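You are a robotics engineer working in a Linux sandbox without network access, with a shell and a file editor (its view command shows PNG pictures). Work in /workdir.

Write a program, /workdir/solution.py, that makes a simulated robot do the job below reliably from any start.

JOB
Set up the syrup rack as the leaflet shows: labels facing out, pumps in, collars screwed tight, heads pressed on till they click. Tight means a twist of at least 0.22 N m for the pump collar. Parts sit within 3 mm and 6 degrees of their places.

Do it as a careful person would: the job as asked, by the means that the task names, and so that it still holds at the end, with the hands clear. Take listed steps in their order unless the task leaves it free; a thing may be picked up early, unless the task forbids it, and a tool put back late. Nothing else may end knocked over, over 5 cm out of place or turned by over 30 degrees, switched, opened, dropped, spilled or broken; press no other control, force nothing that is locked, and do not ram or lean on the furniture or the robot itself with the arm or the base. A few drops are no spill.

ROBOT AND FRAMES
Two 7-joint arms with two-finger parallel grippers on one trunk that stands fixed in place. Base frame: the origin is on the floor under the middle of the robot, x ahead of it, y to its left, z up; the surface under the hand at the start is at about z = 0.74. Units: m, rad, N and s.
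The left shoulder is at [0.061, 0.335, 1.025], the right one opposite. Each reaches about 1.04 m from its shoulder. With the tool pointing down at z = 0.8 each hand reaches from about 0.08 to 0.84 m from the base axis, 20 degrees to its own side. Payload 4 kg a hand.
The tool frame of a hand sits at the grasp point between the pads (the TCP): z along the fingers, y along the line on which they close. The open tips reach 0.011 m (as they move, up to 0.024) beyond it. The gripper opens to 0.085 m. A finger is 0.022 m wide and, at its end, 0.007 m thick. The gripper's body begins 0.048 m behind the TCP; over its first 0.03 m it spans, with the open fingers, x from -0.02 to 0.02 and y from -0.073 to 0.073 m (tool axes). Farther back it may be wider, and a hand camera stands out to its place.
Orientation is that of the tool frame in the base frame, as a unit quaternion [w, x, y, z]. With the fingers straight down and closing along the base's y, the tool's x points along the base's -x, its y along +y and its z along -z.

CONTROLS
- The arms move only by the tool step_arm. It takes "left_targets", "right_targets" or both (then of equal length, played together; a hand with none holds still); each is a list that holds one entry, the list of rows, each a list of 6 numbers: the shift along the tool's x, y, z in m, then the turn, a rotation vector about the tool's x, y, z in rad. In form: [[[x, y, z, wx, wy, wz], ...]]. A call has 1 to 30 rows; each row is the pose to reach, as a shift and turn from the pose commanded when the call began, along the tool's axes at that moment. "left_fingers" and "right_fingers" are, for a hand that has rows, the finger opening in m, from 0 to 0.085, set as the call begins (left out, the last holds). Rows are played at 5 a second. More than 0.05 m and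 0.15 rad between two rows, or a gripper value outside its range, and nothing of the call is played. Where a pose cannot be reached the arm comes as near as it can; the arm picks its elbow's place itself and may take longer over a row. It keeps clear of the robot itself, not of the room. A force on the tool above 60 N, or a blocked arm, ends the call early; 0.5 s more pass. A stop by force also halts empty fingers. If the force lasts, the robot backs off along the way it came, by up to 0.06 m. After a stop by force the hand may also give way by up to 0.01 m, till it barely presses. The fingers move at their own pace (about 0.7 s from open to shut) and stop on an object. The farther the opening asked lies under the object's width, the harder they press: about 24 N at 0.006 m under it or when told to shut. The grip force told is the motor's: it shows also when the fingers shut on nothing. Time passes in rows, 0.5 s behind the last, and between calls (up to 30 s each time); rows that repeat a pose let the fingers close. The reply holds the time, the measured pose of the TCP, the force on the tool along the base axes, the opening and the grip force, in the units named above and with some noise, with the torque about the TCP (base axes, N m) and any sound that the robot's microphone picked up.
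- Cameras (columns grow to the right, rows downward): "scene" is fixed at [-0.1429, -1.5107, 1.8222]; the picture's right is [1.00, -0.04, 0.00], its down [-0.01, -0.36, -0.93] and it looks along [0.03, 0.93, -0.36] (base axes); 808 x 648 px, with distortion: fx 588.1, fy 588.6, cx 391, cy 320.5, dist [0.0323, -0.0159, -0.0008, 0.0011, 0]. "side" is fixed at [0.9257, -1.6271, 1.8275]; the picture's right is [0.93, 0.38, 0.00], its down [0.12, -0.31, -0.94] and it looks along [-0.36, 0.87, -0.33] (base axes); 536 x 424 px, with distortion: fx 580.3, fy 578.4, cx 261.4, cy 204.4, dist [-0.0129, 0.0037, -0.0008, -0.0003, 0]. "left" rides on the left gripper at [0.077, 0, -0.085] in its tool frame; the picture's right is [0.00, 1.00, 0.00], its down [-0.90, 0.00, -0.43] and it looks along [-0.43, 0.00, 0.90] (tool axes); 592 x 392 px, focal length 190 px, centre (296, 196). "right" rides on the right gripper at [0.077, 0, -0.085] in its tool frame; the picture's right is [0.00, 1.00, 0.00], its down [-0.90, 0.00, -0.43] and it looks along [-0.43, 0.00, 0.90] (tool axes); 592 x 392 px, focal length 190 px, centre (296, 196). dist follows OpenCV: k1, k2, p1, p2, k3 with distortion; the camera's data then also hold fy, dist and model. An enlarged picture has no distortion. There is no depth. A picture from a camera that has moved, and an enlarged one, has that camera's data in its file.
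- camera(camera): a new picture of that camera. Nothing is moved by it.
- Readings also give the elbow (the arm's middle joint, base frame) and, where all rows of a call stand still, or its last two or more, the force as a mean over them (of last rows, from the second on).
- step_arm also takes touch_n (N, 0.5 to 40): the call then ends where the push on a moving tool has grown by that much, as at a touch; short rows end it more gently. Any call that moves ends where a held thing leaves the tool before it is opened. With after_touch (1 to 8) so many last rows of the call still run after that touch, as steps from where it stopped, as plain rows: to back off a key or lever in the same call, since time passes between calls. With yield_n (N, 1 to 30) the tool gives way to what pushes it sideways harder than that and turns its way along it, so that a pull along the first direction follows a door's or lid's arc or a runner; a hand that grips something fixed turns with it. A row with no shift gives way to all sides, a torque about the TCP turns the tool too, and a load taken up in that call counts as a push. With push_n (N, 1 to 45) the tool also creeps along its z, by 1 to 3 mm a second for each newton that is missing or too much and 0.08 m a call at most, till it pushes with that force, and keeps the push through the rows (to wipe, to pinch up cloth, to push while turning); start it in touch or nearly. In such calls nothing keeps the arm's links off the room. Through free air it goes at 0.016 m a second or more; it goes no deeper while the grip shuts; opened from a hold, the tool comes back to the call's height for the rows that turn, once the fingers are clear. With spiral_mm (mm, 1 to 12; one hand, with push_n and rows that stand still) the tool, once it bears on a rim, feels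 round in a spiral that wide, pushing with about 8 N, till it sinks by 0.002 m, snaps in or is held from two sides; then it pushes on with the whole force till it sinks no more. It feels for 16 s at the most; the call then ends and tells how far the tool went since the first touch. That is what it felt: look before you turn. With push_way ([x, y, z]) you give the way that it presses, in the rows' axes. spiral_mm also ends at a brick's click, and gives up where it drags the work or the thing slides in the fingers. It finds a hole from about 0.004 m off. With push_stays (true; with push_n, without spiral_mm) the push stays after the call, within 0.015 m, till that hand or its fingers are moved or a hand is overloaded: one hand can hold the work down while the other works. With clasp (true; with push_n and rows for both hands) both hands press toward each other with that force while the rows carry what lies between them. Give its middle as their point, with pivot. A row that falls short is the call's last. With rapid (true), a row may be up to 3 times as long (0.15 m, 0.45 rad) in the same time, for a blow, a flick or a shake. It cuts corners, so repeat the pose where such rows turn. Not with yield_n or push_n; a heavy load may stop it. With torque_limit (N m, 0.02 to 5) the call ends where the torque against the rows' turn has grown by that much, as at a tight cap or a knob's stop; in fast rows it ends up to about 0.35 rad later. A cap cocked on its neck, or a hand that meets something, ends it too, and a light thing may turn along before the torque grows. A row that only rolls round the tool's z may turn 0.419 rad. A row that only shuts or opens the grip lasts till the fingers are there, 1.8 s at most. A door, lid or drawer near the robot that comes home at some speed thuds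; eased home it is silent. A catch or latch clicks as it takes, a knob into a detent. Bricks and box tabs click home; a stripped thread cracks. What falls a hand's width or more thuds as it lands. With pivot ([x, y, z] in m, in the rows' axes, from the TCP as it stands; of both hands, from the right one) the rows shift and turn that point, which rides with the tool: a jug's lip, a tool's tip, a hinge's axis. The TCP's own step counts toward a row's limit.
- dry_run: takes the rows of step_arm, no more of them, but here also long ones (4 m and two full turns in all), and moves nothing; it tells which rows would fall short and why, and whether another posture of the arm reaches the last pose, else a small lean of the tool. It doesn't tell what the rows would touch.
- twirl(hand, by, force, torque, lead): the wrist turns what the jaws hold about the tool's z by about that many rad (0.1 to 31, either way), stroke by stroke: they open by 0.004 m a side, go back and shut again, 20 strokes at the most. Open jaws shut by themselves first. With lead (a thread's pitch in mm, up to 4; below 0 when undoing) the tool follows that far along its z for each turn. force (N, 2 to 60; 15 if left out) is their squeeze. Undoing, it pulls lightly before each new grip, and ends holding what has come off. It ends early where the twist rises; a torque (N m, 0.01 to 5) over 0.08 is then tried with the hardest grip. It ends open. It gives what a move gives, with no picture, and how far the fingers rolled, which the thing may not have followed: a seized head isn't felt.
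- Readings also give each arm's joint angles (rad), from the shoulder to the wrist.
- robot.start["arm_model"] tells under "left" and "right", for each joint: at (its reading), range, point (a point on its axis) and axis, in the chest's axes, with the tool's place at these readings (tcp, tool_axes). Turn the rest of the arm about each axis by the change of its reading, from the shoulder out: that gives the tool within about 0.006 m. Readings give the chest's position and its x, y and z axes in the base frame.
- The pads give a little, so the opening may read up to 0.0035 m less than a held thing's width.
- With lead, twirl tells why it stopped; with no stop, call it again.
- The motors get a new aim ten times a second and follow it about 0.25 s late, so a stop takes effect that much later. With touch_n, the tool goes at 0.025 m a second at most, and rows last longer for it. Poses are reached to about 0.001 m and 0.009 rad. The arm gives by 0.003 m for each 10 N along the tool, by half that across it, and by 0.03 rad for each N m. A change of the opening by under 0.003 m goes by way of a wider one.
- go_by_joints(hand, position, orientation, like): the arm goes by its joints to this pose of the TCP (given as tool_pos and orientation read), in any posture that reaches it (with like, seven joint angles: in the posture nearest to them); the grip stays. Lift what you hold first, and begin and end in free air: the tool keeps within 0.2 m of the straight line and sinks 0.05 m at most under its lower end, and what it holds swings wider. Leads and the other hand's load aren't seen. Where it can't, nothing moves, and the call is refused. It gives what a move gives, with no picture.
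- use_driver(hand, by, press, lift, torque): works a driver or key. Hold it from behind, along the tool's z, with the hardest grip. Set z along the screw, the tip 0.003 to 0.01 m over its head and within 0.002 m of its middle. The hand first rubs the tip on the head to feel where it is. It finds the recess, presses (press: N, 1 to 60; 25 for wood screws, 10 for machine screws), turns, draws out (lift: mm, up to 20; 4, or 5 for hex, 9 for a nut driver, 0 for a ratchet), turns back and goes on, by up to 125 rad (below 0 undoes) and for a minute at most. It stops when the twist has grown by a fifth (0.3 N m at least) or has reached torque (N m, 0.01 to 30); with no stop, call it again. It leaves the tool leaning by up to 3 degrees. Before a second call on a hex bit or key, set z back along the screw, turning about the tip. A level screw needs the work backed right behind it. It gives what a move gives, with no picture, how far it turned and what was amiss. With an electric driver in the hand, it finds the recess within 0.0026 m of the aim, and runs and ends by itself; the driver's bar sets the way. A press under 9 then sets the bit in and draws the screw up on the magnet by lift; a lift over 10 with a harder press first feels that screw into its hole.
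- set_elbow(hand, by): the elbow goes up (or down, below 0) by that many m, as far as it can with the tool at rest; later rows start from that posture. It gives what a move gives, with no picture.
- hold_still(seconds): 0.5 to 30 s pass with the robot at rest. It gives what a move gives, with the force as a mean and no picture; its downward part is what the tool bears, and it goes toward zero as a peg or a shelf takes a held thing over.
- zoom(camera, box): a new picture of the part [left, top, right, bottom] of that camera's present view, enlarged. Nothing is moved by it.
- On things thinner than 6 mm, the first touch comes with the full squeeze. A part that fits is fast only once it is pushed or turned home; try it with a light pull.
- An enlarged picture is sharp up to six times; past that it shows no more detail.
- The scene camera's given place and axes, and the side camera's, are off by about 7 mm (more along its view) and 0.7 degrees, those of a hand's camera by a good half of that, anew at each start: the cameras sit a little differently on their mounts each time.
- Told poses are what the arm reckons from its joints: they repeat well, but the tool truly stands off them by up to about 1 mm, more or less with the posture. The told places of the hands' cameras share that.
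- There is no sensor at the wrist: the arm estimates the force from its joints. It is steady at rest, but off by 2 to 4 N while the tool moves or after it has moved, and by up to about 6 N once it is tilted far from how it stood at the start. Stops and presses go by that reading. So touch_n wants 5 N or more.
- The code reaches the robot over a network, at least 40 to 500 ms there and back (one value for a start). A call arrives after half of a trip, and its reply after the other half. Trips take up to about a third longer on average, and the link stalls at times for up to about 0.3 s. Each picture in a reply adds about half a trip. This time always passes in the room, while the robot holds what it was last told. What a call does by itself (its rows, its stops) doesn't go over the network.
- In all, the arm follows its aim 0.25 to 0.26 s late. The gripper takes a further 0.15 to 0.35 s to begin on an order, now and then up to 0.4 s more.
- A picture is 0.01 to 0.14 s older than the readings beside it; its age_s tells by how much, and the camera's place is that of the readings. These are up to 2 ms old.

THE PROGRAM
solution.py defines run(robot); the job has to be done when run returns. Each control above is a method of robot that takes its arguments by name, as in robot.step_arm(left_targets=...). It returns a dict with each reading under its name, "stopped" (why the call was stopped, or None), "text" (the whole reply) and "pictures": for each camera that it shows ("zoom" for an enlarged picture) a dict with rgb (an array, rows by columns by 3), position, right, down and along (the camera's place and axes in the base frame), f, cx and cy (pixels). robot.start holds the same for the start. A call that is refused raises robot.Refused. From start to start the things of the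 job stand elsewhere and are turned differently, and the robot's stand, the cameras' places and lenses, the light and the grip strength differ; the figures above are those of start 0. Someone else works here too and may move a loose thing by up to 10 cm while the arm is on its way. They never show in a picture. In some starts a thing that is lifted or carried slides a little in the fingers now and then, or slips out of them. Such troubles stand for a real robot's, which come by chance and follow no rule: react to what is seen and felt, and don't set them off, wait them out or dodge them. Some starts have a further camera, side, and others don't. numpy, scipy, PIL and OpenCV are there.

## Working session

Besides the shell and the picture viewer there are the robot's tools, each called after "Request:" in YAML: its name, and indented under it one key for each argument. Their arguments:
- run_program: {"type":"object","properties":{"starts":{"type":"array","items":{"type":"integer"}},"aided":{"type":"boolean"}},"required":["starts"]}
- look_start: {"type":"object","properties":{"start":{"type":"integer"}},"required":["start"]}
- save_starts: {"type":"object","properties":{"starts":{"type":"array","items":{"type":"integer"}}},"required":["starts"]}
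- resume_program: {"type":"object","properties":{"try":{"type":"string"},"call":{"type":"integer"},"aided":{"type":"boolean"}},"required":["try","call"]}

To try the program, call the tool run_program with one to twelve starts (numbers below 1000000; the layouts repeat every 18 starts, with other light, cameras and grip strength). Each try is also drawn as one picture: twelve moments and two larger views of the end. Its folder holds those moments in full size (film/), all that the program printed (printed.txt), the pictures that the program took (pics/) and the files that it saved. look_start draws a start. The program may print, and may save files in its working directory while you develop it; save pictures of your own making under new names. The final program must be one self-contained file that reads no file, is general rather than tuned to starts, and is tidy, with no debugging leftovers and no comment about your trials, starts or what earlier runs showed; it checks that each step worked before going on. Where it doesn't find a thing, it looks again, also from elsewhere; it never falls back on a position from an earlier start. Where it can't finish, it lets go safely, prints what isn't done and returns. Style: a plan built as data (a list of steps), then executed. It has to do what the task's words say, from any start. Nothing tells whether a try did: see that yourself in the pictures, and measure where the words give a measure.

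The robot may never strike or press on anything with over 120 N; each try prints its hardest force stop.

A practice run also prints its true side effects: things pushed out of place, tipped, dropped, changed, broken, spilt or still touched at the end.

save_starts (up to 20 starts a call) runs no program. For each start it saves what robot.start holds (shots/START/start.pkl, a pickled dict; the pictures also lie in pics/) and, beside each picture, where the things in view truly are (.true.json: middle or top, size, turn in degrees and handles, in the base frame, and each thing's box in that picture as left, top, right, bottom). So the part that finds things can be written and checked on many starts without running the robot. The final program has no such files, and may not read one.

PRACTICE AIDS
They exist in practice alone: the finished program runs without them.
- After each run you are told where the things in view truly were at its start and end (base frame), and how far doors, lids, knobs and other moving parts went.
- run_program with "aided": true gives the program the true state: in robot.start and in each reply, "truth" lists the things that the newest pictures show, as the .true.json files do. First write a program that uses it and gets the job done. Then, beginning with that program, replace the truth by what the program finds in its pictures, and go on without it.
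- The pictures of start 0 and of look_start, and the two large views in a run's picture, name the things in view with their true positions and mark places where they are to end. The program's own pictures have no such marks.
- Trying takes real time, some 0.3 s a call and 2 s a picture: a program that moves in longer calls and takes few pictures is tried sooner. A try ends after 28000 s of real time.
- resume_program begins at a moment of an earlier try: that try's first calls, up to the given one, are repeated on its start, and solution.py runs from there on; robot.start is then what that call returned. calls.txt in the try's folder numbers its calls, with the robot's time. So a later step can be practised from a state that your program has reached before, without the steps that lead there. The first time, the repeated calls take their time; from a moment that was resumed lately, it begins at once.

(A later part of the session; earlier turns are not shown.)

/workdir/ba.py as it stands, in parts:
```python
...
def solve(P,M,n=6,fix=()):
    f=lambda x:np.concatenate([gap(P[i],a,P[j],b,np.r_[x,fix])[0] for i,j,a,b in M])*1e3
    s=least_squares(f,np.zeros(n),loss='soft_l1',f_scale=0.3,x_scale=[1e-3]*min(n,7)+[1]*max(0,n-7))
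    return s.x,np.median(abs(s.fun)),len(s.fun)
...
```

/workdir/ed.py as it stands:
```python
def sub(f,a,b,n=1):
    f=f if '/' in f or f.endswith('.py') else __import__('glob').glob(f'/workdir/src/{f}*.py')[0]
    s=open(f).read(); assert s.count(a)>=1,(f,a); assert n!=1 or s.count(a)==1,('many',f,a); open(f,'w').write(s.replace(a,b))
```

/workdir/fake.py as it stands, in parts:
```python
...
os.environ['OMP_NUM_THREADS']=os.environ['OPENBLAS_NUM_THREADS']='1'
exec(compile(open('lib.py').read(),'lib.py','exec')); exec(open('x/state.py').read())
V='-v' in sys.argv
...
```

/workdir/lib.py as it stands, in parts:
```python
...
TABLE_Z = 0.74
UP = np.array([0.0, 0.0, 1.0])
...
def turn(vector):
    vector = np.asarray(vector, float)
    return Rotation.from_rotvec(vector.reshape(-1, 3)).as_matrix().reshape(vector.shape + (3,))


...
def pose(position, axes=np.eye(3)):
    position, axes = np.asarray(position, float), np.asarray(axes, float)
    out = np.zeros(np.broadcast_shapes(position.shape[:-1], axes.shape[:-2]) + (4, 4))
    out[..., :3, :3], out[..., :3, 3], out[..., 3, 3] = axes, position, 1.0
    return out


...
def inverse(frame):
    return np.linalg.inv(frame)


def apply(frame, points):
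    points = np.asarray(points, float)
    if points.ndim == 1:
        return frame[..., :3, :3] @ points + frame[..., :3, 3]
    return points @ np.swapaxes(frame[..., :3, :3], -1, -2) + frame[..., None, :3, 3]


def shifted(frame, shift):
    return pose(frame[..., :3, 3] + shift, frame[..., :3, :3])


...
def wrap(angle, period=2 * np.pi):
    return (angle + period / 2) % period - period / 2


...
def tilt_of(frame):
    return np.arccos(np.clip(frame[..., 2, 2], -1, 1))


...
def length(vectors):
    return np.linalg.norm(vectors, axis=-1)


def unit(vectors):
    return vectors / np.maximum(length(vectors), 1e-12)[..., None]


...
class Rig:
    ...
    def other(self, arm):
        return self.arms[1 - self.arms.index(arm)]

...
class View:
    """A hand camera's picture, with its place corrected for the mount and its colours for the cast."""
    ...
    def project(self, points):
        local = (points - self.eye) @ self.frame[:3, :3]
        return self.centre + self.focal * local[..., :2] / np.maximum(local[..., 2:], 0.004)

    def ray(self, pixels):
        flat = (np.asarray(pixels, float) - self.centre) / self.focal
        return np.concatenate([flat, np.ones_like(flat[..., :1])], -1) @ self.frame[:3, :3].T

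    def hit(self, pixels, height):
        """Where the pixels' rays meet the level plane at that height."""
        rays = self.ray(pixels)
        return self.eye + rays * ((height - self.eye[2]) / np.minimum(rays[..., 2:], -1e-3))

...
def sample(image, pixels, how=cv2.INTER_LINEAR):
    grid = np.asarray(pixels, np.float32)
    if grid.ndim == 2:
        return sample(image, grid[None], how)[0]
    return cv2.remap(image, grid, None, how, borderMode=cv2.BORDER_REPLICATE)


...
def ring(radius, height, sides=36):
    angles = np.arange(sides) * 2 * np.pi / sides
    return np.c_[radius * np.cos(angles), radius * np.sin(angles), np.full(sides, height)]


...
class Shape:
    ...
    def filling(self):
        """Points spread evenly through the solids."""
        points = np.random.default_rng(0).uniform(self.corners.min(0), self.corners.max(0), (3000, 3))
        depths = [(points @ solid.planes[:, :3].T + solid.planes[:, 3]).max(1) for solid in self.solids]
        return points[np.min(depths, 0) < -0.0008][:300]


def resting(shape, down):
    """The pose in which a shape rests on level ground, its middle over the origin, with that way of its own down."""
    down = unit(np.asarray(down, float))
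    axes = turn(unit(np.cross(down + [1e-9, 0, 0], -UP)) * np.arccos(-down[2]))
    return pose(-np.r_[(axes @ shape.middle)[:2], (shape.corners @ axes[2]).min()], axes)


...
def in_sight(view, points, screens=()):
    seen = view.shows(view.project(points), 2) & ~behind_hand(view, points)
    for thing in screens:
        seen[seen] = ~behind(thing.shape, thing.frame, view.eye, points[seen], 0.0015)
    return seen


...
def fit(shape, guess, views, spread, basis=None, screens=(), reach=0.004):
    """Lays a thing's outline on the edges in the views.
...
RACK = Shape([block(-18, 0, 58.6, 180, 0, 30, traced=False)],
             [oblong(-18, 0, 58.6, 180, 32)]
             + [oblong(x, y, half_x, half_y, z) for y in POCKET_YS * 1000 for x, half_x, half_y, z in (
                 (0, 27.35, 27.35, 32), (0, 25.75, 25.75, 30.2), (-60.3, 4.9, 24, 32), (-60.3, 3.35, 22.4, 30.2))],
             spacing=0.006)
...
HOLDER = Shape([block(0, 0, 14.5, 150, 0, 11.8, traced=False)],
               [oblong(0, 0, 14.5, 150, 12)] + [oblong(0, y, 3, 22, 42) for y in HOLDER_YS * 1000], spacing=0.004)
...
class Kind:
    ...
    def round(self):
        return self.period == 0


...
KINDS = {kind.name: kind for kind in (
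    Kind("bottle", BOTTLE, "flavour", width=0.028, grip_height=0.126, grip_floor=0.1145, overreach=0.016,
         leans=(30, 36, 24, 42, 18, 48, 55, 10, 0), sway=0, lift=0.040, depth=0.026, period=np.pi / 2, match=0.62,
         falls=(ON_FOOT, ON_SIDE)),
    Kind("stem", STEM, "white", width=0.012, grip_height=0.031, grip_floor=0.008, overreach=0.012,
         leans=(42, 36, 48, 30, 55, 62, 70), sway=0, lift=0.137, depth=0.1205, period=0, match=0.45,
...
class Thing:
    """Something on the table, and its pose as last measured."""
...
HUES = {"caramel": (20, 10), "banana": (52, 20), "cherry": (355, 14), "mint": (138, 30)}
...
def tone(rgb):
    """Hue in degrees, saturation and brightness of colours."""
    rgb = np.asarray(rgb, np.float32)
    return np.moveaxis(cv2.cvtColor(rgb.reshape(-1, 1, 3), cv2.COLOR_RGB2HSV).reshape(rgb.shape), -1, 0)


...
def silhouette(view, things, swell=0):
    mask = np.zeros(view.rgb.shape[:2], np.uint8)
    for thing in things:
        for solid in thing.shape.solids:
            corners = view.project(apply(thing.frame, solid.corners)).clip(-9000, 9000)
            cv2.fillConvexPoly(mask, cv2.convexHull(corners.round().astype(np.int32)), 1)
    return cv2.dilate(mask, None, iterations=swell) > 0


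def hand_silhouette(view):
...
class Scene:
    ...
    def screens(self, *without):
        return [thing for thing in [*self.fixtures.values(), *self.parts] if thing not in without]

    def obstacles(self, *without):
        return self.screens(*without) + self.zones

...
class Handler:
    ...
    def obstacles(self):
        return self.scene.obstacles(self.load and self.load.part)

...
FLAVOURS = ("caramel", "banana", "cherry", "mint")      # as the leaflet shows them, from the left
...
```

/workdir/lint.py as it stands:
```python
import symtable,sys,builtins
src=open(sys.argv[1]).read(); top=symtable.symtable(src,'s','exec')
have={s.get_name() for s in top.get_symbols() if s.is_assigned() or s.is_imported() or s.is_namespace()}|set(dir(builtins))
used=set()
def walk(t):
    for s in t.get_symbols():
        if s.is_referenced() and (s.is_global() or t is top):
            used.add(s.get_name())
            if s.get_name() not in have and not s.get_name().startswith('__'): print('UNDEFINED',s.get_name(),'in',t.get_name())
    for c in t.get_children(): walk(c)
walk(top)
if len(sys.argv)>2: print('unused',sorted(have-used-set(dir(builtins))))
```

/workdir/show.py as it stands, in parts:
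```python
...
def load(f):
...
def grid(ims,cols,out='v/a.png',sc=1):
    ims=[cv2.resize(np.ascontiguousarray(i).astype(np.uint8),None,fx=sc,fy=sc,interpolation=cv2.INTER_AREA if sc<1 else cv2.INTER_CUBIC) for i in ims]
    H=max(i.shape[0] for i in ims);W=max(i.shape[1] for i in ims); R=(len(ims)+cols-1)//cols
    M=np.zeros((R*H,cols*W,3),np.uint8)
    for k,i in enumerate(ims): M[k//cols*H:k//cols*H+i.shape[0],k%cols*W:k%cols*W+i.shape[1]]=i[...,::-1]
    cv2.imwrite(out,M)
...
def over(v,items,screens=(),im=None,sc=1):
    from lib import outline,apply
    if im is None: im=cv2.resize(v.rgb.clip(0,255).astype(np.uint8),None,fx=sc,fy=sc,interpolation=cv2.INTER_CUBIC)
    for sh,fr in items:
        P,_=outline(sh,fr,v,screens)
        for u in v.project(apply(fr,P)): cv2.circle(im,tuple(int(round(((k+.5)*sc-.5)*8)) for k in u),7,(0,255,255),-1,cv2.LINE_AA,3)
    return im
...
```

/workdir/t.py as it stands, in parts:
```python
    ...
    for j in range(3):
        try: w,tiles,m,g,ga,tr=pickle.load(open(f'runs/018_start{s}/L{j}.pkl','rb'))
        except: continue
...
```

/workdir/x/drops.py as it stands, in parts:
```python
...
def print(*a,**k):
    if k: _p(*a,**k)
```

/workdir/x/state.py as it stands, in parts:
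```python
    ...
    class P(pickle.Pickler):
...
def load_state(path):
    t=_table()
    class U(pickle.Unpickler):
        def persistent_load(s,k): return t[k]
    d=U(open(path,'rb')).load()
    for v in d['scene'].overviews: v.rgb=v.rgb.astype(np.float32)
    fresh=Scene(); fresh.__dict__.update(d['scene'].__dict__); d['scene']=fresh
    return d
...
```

```bash
cd /workdir && cat ed.py build.sh; cat > src/45_fallen.py <<'E'


# ---------------------------------------------------------------------------- finding what has fallen

WOOD_HUE = (31.5, 5)


def has_hue(hue, wanted):
    return abs(wrap(hue - wanted[0], 360)) < wanted[1]


def patches(view, kind, flavour, things):
    """Masks of the patches of a part's colour that the known things do not explain, the largest first."""
    hue, saturation, _ = tone(view.rgb)
    scale = view.focal / (view.eye[2] - TABLE_Z)
    wooden = [thing for thing in things if thing.shape in (RACK, HOLDER)]
    ground = view.hit(np.moveaxis(np.indices(hue.shape)[::-1], 0, -1), TABLE_Z)
    free = (length(ground - view.eye) < 0.7) & ~hand_silhouette(view)
    free &= ~silhouette(view, [thing for thing in things if thing not in wooden], round(0.003 * scale))
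    if kind.colour in ("black", "white"):
        grey = view.rgb.max(-1) if kind.colour == "black" else view.rgb.min(-1)
        around, weight = (cv2.blur(np.float32(layer), (int(0.13 * scale),) * 2) for layer in (grey * free, free))
        mask = (grey * weight < 0.72 * around if kind.colour == "black" else grey * weight > 1.2 * around) & (saturation < 0.27)
    else:
        mask = has_hue(hue, HUES[flavour or "banana"]) & (saturation > 0.2)
        mask &= ~(has_hue(hue, WOOD_HUE) & silhouette(view, wooden, round(0.003 * scale)))
    mask = cv2.morphologyEx(np.uint8(mask & free), cv2.MORPH_OPEN, np.ones((int(0.002 * scale) + 2,) * 2))
    count, labels = cv2.connectedComponents(cv2.dilate(mask, None, iterations=int(0.003 * scale)))
    areas = np.bincount(labels[mask > 0], minlength=count) / (kind.shape.radius * scale) ** 2
    return [(labels == label) & (mask > 0) for label in np.argsort(-areas)[:4] if 0.05 < areas[label] < 6]


def centre_of(mask):
    return np.argwhere(mask).mean(0)[::-1]


def meeting_point(views, pixels):
    across = [np.eye(3) - np.outer(ray, ray) for ray in (unit(view.ray(pixel)) for view, pixel in zip(views, pixels))]
    return np.linalg.solve(sum(across), sum(part @ view.eye for part, view in zip(across, views)))


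def cover(shape, frames, views, masks, spread):
    """Nudges each pose until the shape lies best within the masks; returns the poses, the best first."""
    random, points = np.random.default_rng(0), shape.filling[:120]
    for share in np.geomspace(1, 0.2, 7):
        changes = random.normal(size=(len(frames), 30, 6)) * spread * share
        changes[:, 0] = 0
        middles = pose(apply(frames, points.mean(0)))[:, None]
        tries = middles @ pose(changes[..., :3], turn(changes[..., 3:])) @ inverse(middles) @ frames[:, None]
        placed, scores = apply(tries, points).reshape(-1, len(points), 3), 0
        for view, mask in zip(views, masks):
            soft = cv2.GaussianBlur(np.float32(mask), (0, 0), 0.004 * share * view.focal / (view.eye[2] - TABLE_Z))
            scores += sample(soft, view.project(placed)).mean(1).reshape(len(frames), -1)
        frames = tries[np.arange(len(frames)), scores.argmax(1)]
    return frames[np.argsort(-scores.max(1))]


def measure_fallen(views, masks, kind, screens):
    """The pose at which a part that may lie any way fits the views best, and its match; flat on the table if it can be."""
    shape, found = kind.shape, []
    middle = meeting_point(views, map(centre_of, masks))
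    turns = pose(UP * TABLE_Z, turn(np.radians(np.arange(0, 360, 15))[:, None] * UP))
    for free, bonus in ((np.array([1, 1, 0, 0, 0, 1]), 0.06), (np.ones(6), 0.0)):
        spread = free * [0.004, 0.004, 0.004, 0.2, 0.2, 0.1]
        for down in kind.falls:
            frames = turns @ resting(shape, down)
            frames = shifted(frames, (middle - apply(frames, shape.filling.mean(0))) * free[:3])
            for frame in cover(shape, frames, views, masks, spread)[:8]:
                for share in (0.7, 0.3):
                    frame, match = fit(shape, frame, views, spread * share, pose(middle), screens, 0.008 * share)
                found.append((match + bonus, frame, match))
        if max(found, key=lambda entry: entry[0])[2] > 0.85:
            break
    return max(found, key=lambda entry: entry[0])[1:]
E
python3 - <<'E'
from ed import sub
sub('30','''    loops = [loop for loop in shape.loops if apply(inverse(frame), view.eye)[2] > loop[0, 2]]
''','''    loops = list(shape.loops)
''')
sub('30','that show on its upper faces','that show on its level faces')
sub('40','for height in {round(loop[0, 2], 2) for loop in shape.loops}:','for height in {round(loop[0, 2], 2) for loop in shape.loops} - {0}:')
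sub('35','[ring(6.68, 18), ring(17.2, 18)]','[ring(6.68, 18), ring(17.2, 18), ring(14.6, 0)]')
sub('35','[ring(13.2, 24)]','[ring(13.2, 24), ring(7, 0)]')
E
./build.sh; cat > ff.py <<'E'
import pickle,show,cv2,numpy as np,sys,time,lib
from lib import *
from multiprocessing import Pool
exec(open('x/state.py').read())
want=sys.argv[1].split(',')
def one(s):
    st=load_state(f'runs/018_start{s}/end00.pkl'); sc=st['scene']; L=[]; ims=[]; out=[]
    sc.parts=list(sc.seated.values())
    for j in range(3):
        try: w,tiles,m,g,ga,tr=pickle.load(open(f'runs/018_start{s}/L{j}.pkl','rb'))
        except FileNotFoundError: continue
        L.append((View(w,m,g,ga),[View(t,m,g,ga) for t in tiles],tr))
    truth={(t['name'],tuple(t['centre'])):t for l in L for t in l[2]}.values()
    for kn,fl in [('bottle','mint'),('bottle','cherry'),('stem',None),('collar',None),('head',None)]+[('tag',f) for f in FLAVOURS]:
        if kn not in want: continue
        kind=KINDS[kn]; v=L[1][0]
        for mask in patches(v,kind,fl,sc.obstacles()):
            p=v.hit(centre_of(mask),TABLE_Z+.015); vs=[]
            for w,tiles,_ in L:
                t=max(tiles,key=lambda t:np.minimum(t.project(p),t.size-t.project(p)).min())
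                ms=[m for m in patches(t,kind,fl,sc.obstacles()) if length(t.hit(centre_of(m),p[2])-p)<.03]
                if ms: vs.append((in_sight(t,p+ring(kind.shape.radius,0),sc.screens(sc.fixtures['rack'])).mean(),t,min(ms,key=lambda m:length(t.hit(centre_of(m),p[2])-p))))
            vs=sorted(vs,key=lambda a:-a[0])[:2]
            if len(vs)<2: out.append(f'{s} {kn} {fl} {p.round(3)} no two views'); continue
            t0=time.process_time(); fr,match=measure_fallen([a[1] for a in vs],[a[2] for a in vs],kind,sc.screens()); mid=apply(fr,kind.shape.middle)
            t=min((t for t in truth if kn in t['name']),key=lambda t:length(mid-t['centre']),default=None)
            ok=t and length(mid-t['centre'])<.02
            txt=f"{s} {kn} {fl or ''} m{match:.2f} t{np.degrees(tilt_of(fr)):.0f} z{mid[2]:.3f}"
            out.append(txt+(f" | err {((mid-t['centre'])*1e3).round(0)} tilt {t['tilt']}" if ok else ' | -')+f' {time.process_time()-t0:.0f}s')
            for _,vv,m in vs[:int(sys.argv[2]) if len(sys.argv)>2 else 1]:
                k=2 if kind.shape.radius<.05 else 1
                im=show.over(vv,[(kind.shape,fr)],sc=k); u=(vv.project(mid)*k).astype(int); R=100; im=np.pad(im,((300,300),(300,300),(0,0)))[u[1]+300-R:u[1]+300+R,u[0]+300-R:u[0]+300+R].copy()
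                cv2.putText(im,txt.replace(kn,'').replace(fl or '~',''),(0,12),0,.42,(255,255,0),1); ims.append(im)
    return out,ims
with Pool(6) as P: R=P.map(one,(27,19,21,24,35,23))
for o,_ in R: print('\n'.join(o))
show.grid([i for _,ims in R for i in ims],7)
E
nproc; time OMP_NUM_THREADS=1 python3 ff.py collar,head
```

```text
def sub(f,a,b,n=1):
    f=f if '/' in f or f.endswith('.py') else __import__('glob').glob(f'/workdir/src/{f}*.py')[0]
    s=open(f).read(); assert s.count(a)>=1,(f,a); assert n!=1 or s.count(a)==1,('many',f,a); open(f,'w').write(s.replace(a,b))
#!/bin/bash
cd /workdir; cat src/*.py "$@" > solution.py; cat src/*.py > lib.py
python3 lint.py solution.py
2
27 collar None [0.227 0.129 0.755] no two views
27 collar None [ 0.231 -0.007  0.755] no two views
27 collar None [0.261 0.162 0.755] no two views
27 collar None [ 0.192 -0.303  0.755] no two views
27 head  m0.74 t180 z0.752 | - 5s
27 head None [0.566 0.104 0.755] no two views
19 collar  m0.70 t0 z0.749 | err [ 1. -1. -6.] tilt 19 2s
19 collar  m0.97 t156 z0.755 | err [-1.  0. -0.] tilt 156 2s
19 collar  m0.98 t180 z0.749 | - 1s
19 collar  m0.51 t90 z0.759 | - 2s
19 head None [ 0.197 -0.313  0.755] no two views
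19 head None [0.644 0.06  0.755] no two views
19 head None [ 0.845 -0.301  0.755] no two views
21 collar  m0.85 t3 z0.796 | - 2s
21 collar  m0.68 t157 z0.785 | - 2s
21 collar  m0.94 t178 z0.748 | err [ 0. -0. -1.] tilt 180 2s
21 collar  m0.97 t95 z0.745 | - 2s
21 head None [0.222 0.173 0.755] no two views
21 head None [ 0.657 -0.03   0.755] no two views
24 collar  m0.51 t80 z0.756 | - 2s
24 collar  m0.98 t0 z0.749 | - 1s
24 collar  m0.90 t180 z0.749 | - 1s
24 collar None [0.193 0.24  0.755] no two views
24 head None [ 0.242 -0.234  0.755] no two views
24 head  m0.50 t113 z0.752 | err [-3.  2. -7.] tilt 74 4s
24 head  m0.85 t180 z0.752 | err [-0. -0. -0.] tilt 180 4s
35 collar  m0.99 t180 z0.749 | err [ 0. -1. -0.] tilt 180 1s
35 collar None [0.199 0.149 0.755] no two views
35 collar None [0.19  0.113 0.755] no two views
35 head None [ 0.185 -0.307  0.755] no two views
35 head  m0.52 t74 z0.751 | err [-13.  -9.  -1.] tilt 90 5s
35 head None [0.551 0.434 0.755] no two views
23 collar  m0.40 t26 z0.736 | - 2s
23 collar  m0.95 t2 z0.746 | - 2s
23 collar  m0.92 t179 z0.746 | err [-0.  1. -3.] tilt 180 2s
23 collar  m0.93 t178 z0.746 | err [ 0.  1. -3.] tilt 180 2s
23 head None [0.222 0.145 0.755] no two views
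23 head  m0.68 t78 z0.751 | - 4s
23 head None [ 0.188 -0.01   0.755] no two views
real	0m28.493s
user	0m54.942s
sys	0m0.996s
```

View /workdir/v/a.png

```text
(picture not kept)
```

```bash
cd /workdir && python3 - <<'E'
from ed import sub
sub('45','''    free = (length(ground - view.eye) < 0.7) & ~hand_silhouette(view)
''','''    free = (length(ground - view.eye) < 0.7) & (ground[..., 0] > NEAREST) & ~hand_silhouette(view)
''')
sub('45','WOOD_HUE = (31.5, 5)','WOOD_HUE, NEAREST = (31.5, 5), 0.27')
sub('45','''    return [(labels == label) & (mask > 0) for label in np.argsort(-areas)[:4] if 0.05 < areas[label] < 6]
''','''    masks = [(labels == label) & (mask > 0) for label in np.argsort(-areas) if areas[label] > 0.05]
    return [mask for mask in masks if length(np.ptp(ground[mask], axis=0)) < 4.5 * kind.shape.radius]
''')
sub('45','0.72 * around','0.78 * around')
sub('45','''        spread = free * [0.004, 0.004, 0.004, 0.2, 0.2, 0.1]
        for down in kind.falls:
            frames = turns @ resting(shape, down)
            frames = shifted(frames, (middle - apply(frames, shape.filling.mean(0))) * free[:3])
            for frame in cover(shape, frames, views, masks, spread)[:8]:
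                for share in (0.7, 0.3):
                    frame, match = fit(shape, frame, views, spread * share, pose(middle), screens, 0.008 * share)
                found.append((match + bonus, frame, match))
        if max(found, key=lambda entry: entry[0])[2] > 0.85:
            break
    return max(found, key=lambda entry: entry[0])[1:]
''','''        spread = free * [0.004, 0.004, 0.004, 0.2, 0.2, 0.1]
        frames = cover(shape, shifted(rests, (middle - apply(rests, shape.filling.mean(0))) * free[:3]), views, masks, spread)
        for count, share in ((80, 0.8), (12, 0.6), (4, 0.3)):
            fits = sorted((fit(shape, frame, views, spread * share, pose(middle), screens, 0.008 * share)
                           for frame in frames[:count]), key=lambda found: -found[1])
            frames = [frame for frame, _ in fits]
        if fits[0][1] > best[1] + 0.06:
            best = fits[0]
        if best[1] > 0.88:
            break
    return best
''')
sub('45','''    shape, found = kind.shape, []
    middle = meeting_point(views, map(centre_of, masks))
    turns = pose(UP * TABLE_Z, turn(np.radians(np.arange(0, 360, 15))[:, None] * UP))
    for free, bonus in ((np.array([1, 1, 0, 0, 0, 1]), 0.06), (np.ones(6), 0.0)):
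''','''    shape, best = kind.shape, (None, -1.0)
    middle = meeting_point(views, map(centre_of, masks))
    turns = pose(UP * TABLE_Z, turn(np.radians(np.arange(0, 360, 15))[:, None] * UP))
    rests = np.concatenate([turns @ resting(shape, down) for down in kind.falls])
    for free in (np.array([1, 1, 0, 0, 0, 1]), np.ones(6)):
''')
sub('ff.py',"if len(vs)<2: out.append(f'{s} {kn} {fl} {p.round(3)} no two views'); continue","if len(vs)<2: out.append(f'{s} {kn} {fl} {p[:2].round(2)} one'); continue")
sub('ff.py',"Pool(6)","Pool(2)")
E
./build.sh; time OMP_NUM_THREADS=1 python3 ff.py head
```

```text
27 head None [0.57 0.1 ] one
27 head  m0.76 t180 z0.752 | - 5s
27 head  m0.54 t180 z0.752 | err [-1. -4. -0.] tilt 0 5s
19 head None [0.64 0.06] one
19 head None [ 0.85 -0.3 ] one
19 head  m0.94 t0 z0.752 | - 3s
19 head  m0.76 t74 z0.751 | - 5s
19 head  m0.51 t71 z0.731 | - 5s
19 head  m0.50 t90 z0.751 | - 5s
19 head  m0.42 t90 z0.751 | - 5s
19 head None [0.66 0.15] one
19 head  m0.41 t74 z0.751 | - 5s
19 head None [0.28 0.2 ] one
19 head  m0.53 t0 z0.752 | - 4s
19 head  m0.41 t87 z0.732 | - 4s
21 head None [ 0.66 -0.03] one
21 head None [0.34 0.03] one
21 head  m0.86 t3 z0.749 | - 5s
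21 head None [0.62 0.2 ] one
21 head None [ 0.55 -0.05] one
21 head None [0.6  0.27] one
21 head  m0.32 t90 z0.751 | - 5s
21 head  m0.39 t90 z0.751 | - 4s
21 head  m0.37 t74 z0.720 | - 4s
21 head  m0.81 t105 z0.729 | - 4s
21 head  m0.60 t90 z0.751 | - 3s
21 head  m0.44 t74 z0.751 | - 4s
24 head None [ 0.75 -0.06] one
24 head  m0.85 t180 z0.752 | err [-0. -0. -0.] tilt 180 4s
24 head  m0.85 t91 z0.740 | - 5s
24 head None [0.38 0.1 ] one
24 head  m0.40 t180 z0.752 | - 4s
24 head None [0.67 0.  ] one
24 head None [0.42 0.04] one
24 head  m0.40 t180 z0.752 | - 4s
35 head  m0.56 t90 z0.751 | err [  7. -17.  -1.] tilt 90 5s
35 head None [0.55 0.43] one
35 head  m0.45 t90 z0.751 | - 4s
35 head None [ 0.55 -0.07] one
35 head  m0.66 t31 z0.728 | - 4s
35 head None [ 0.71 -0.15] one
35 head None [ 0.62 -0.05] one
35 head  m0.62 t39 z0.730 | - 5s
35 head  m0.69 t180 z0.752 | - 4s
35 head None [0.5  0.01] one
23 head  m0.75 t79 z0.739 | - 4s
23 head  m0.74 t75 z0.741 | err [  2.   4. -10.] tilt 75 5s
23 head  m0.56 t11 z0.726 | - 4s
23 head  m0.25 t74 z0.751 | - 4s
23 head  m0.39 t119 z0.722 | - 5s
23 head None [0.46 0.12] one
23 head  m0.64 t106 z0.734 | - 5s
23 head None [ 0.62 -0.06] one
23 head  m0.31 t90 z0.751 | - 4s
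23 head None [ 0.69 -0.14] one
23 head  m0.64 t88 z0.732 | - 5s
real	1m31.642s
user	2m32.480s
sys	0m2.826s
```

View /workdir/v/a.png

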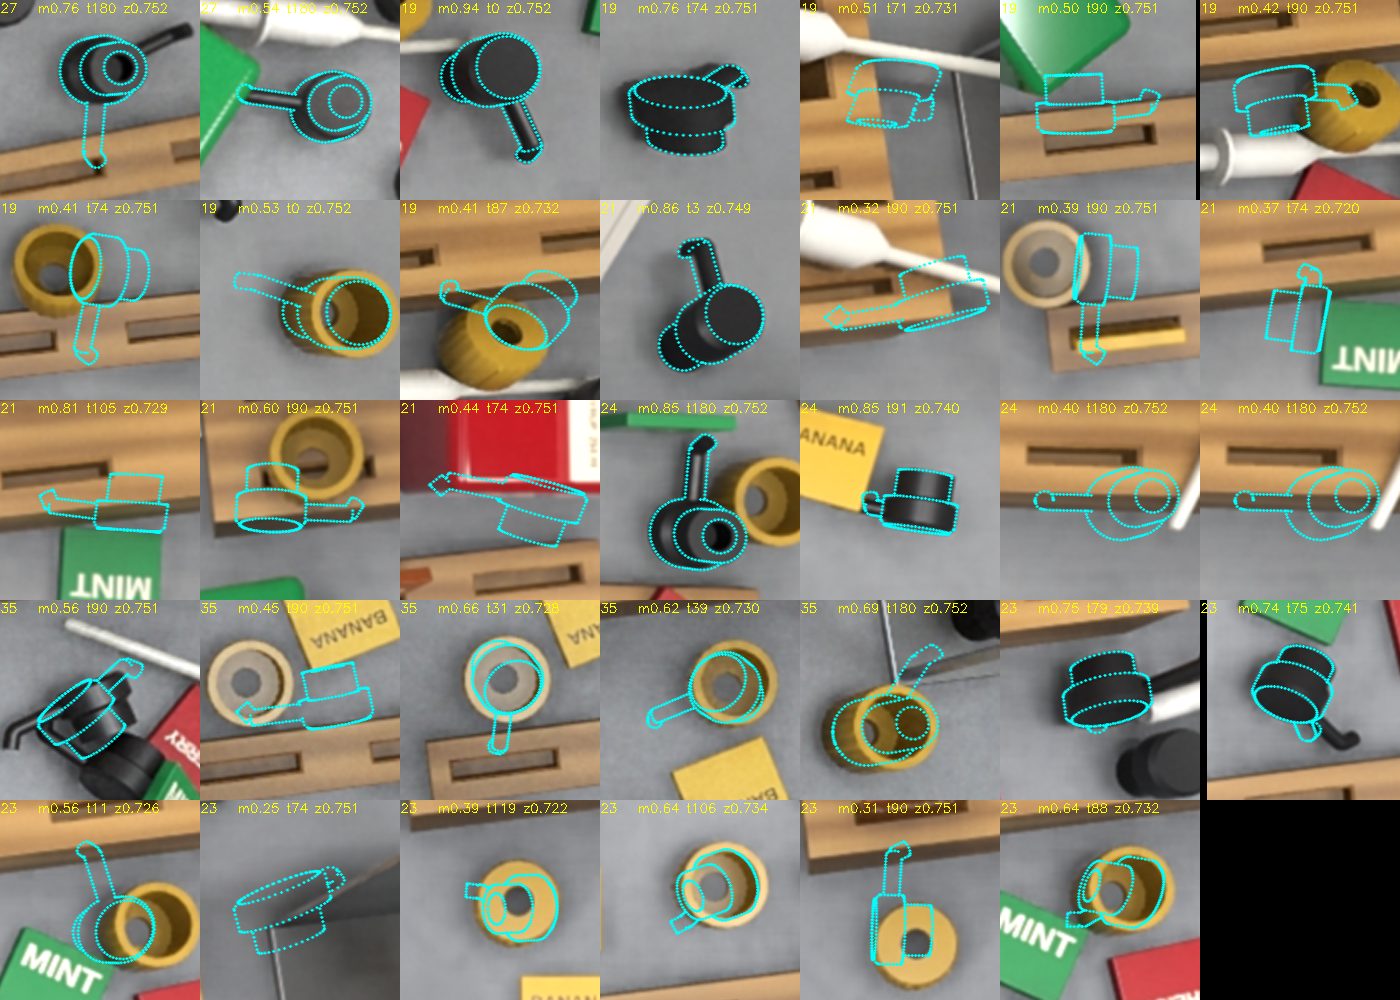

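```bash
cd /workdir && python3 - <<'E'
from ed import sub
s=open('src/45_fallen.py').read()
s=s[:s.index('def cover(')]+'''def cover(shape, frames, views, masks, free):
    """Moves each pose, as far as it is free to, until the shape and the masks cover each other."""
    rays = [unit(view.ray(np.random.default_rng(0).choice(np.argwhere(mask)[:, ::-1], 100))) for view, mask in zip(views, masks)]
    for _ in range(16):
        placed, points, pulls = apply(frames, shape.filling[:150]), [], []
        for view, ray in zip(views, rays):
            nearness = unit(placed - view.eye) @ ray.T
            for point, way in ((placed, ray[nearness.argmax(2)]),
                               (np.take_along_axis(placed, nearness.argmax(1)[..., None], 1), ray)):
                points.append(point)
                pulls.append(1.8 * np.cross(way, np.cross(way, point - view.eye)))
        points, pulls = np.concatenate(points, 1), np.concatenate(pulls, 1)
        middles = points.mean(1)
        levers = points - middles[:, None]
        spin = np.cross(levers, pulls).sum(1) / np.square(levers).sum((1, 2))[:, None]
        frames = pose(middles + pulls.mean(1) * free[:3], turn(spin * free[3:])) @ pose(-middles) @ frames
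    return frames


def overlap(shape, frame, views, masks):
    drawn = [silhouette(view, [Thing(shape, frame)]) for view in views]
    return np.mean([np.count_nonzero(a & b) / np.count_nonzero(a | b) for a, b in zip(drawn, masks)])


def measure_fallen(views, masks, kind, screens):
    """The pose of a part that may lie any way, flat on the table unless it fits far better otherwise; or None."""
    shape, best, record = kind.shape, None, kind.match + 0.5
    middle = meeting_point(views, map(centre_of, masks))
    turns = pose(UP * TABLE_Z, turn(np.radians(np.arange(0, 360, 20))[:, None] * UP))
    rests = np.concatenate([turns @ resting(shape, down) for down in kind.falls])

    def rated(frame, match=0.0):
        sunk = np.clip(TABLE_Z - 0.003 - apply(frame, shape.corners)[:, 2].min(), 0, None)
        return match + overlap(shape, frame, views, masks) - 50 * sunk, frame

    for free in (np.array([1, 1, 0, 0, 0, 1]), np.ones(6)):
        guesses = shifted(rests, (middle - apply(rests, shape.filling.mean(0))) * free[:3])
        field = [rated(frame) for frame in cover(shape, guesses, views, masks, free)]
        for count, reach in ((40, 0.007), (12, 0.005), (4, 0.003)):
            field = [rated(*fit(shape, frame, views, free * [0.5, 0.5, 0.5, 20, 20, 15] * reach, pose(middle), screens, reach))
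                     for _, frame in sorted(field, key=lambda entry: -entry[0])[:count]]
        score, frame = max(field, key=lambda entry: entry[0])
        DBG.append((score,frame))
        if score > record:
            best, record = frame, score + 0.12
    return best
DBG=[]
'''
open('src/45_fallen.py','w').write(s)
sub('45','''        grey = view.rgb.max(-1) if kind.colour == "black" else view.rgb.min(-1)
''','''        grey = view.rgb.mean(-1)
''')
sub('45','0.78 * around','0.7 * around')
sub('ff.py',"fr,match=measure_fallen([a[1] for a in vs],[a[2] for a in vs],kind,sc.screens());","fr=measure_fallen([a[1] for a in vs],[a[2] for a in vs],kind,sc.screens()); no=fr is None; D=lib.DBG[-2:]; fr=max(D,key=lambda d:d[0])[1] if no else fr;")
sub('ff.py',"m{match:.2f}","{'NO '*no}{D[0][0]:.2f}/{D[1][0]:.2f}")
sub('ff.py'," z{mid[2]:.3f}\""," z{mid[2]*1e3-740:.0f}\"")
sub('40','''    return cv2.dilate(mask, None, iterations=swell) > 0''','''    return cv2.dilate(mask, None, iterations=swell) > 0''')
E
./build.sh; time OMP_NUM_THREADS=1 python3 ff.py head,stem | grep -v " one$"
```

```text
27 stem  NO 0.44/0.59 t155 z74 | - 2s
27 head  1.42/1.32 t180 z12 | - 3s
27 head  NO 1.01/0.86 t0 z12 | - 3s
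19 stem  0.99/1.42 t86 z38 | err [-0.  0. -0.] tilt 88 2s
19 stem  1.39/1.36 t85 z10 | err [-1. -1. -0.] tilt 85 2s
19 stem  NO 0.70/0.90 t155 z85 | - 2s
19 head  1.59/1.63 t74 z11 | - 3s
19 head  1.69/1.71 t0 z12 | - 3s
21 stem  1.07/1.69 t83 z40 | err [ 0. -1. -3.] tilt 83 2s
21 stem  NO 0.49/0.81 t148 z73 | - 2s
21 stem  NO 0.37/0.23 t85 z10 | - 2s
21 head  1.44/1.57 t3 z9 | - 3s
21 head  1.24/1.45 t77 z16 | err [ 2.  0. -6.] tilt 77 3s
24 stem  0.44/1.08 t89 z50 | - 2s
24 stem  NO 0.83/0.70 t85 z10 | err [17. -7. -0.] tilt 85 2s
24 stem  NO 0.54/0.46 t85 z10 | err [-17.  -0.  -0.] tilt 85 2s
24 head  NO 0.90/0.93 t106 z24 | err [-17.   6.   5.] tilt 74 3s
24 head  1.38/1.15 t90 z11 | - 3s
24 head  1.49/1.49 t180 z12 | err [-0. -0. -0.] tilt 180 3s
35 stem  1.64/1.64 t85 z10 | err [ 1. -0. -0.] tilt 85 2s
35 stem  NO 0.44/-1.19 t85 z10 | - 2s
35 head  NO 0.89/0.91 t90 z15 | - 3s
23 stem  NO 0.75/0.59 t85 z10 | - 2s
23 stem  NO 0.48/0.15 t85 z10 | - 2s
23 head  NO 0.85/1.00 t23 z16 | - 3s
23 head  1.29/1.50 t73 z8 | err [ 0.  2. -3.] tilt 75 3s
real	0m38.815s
user	1m6.304s
sys	0m0.539s
```

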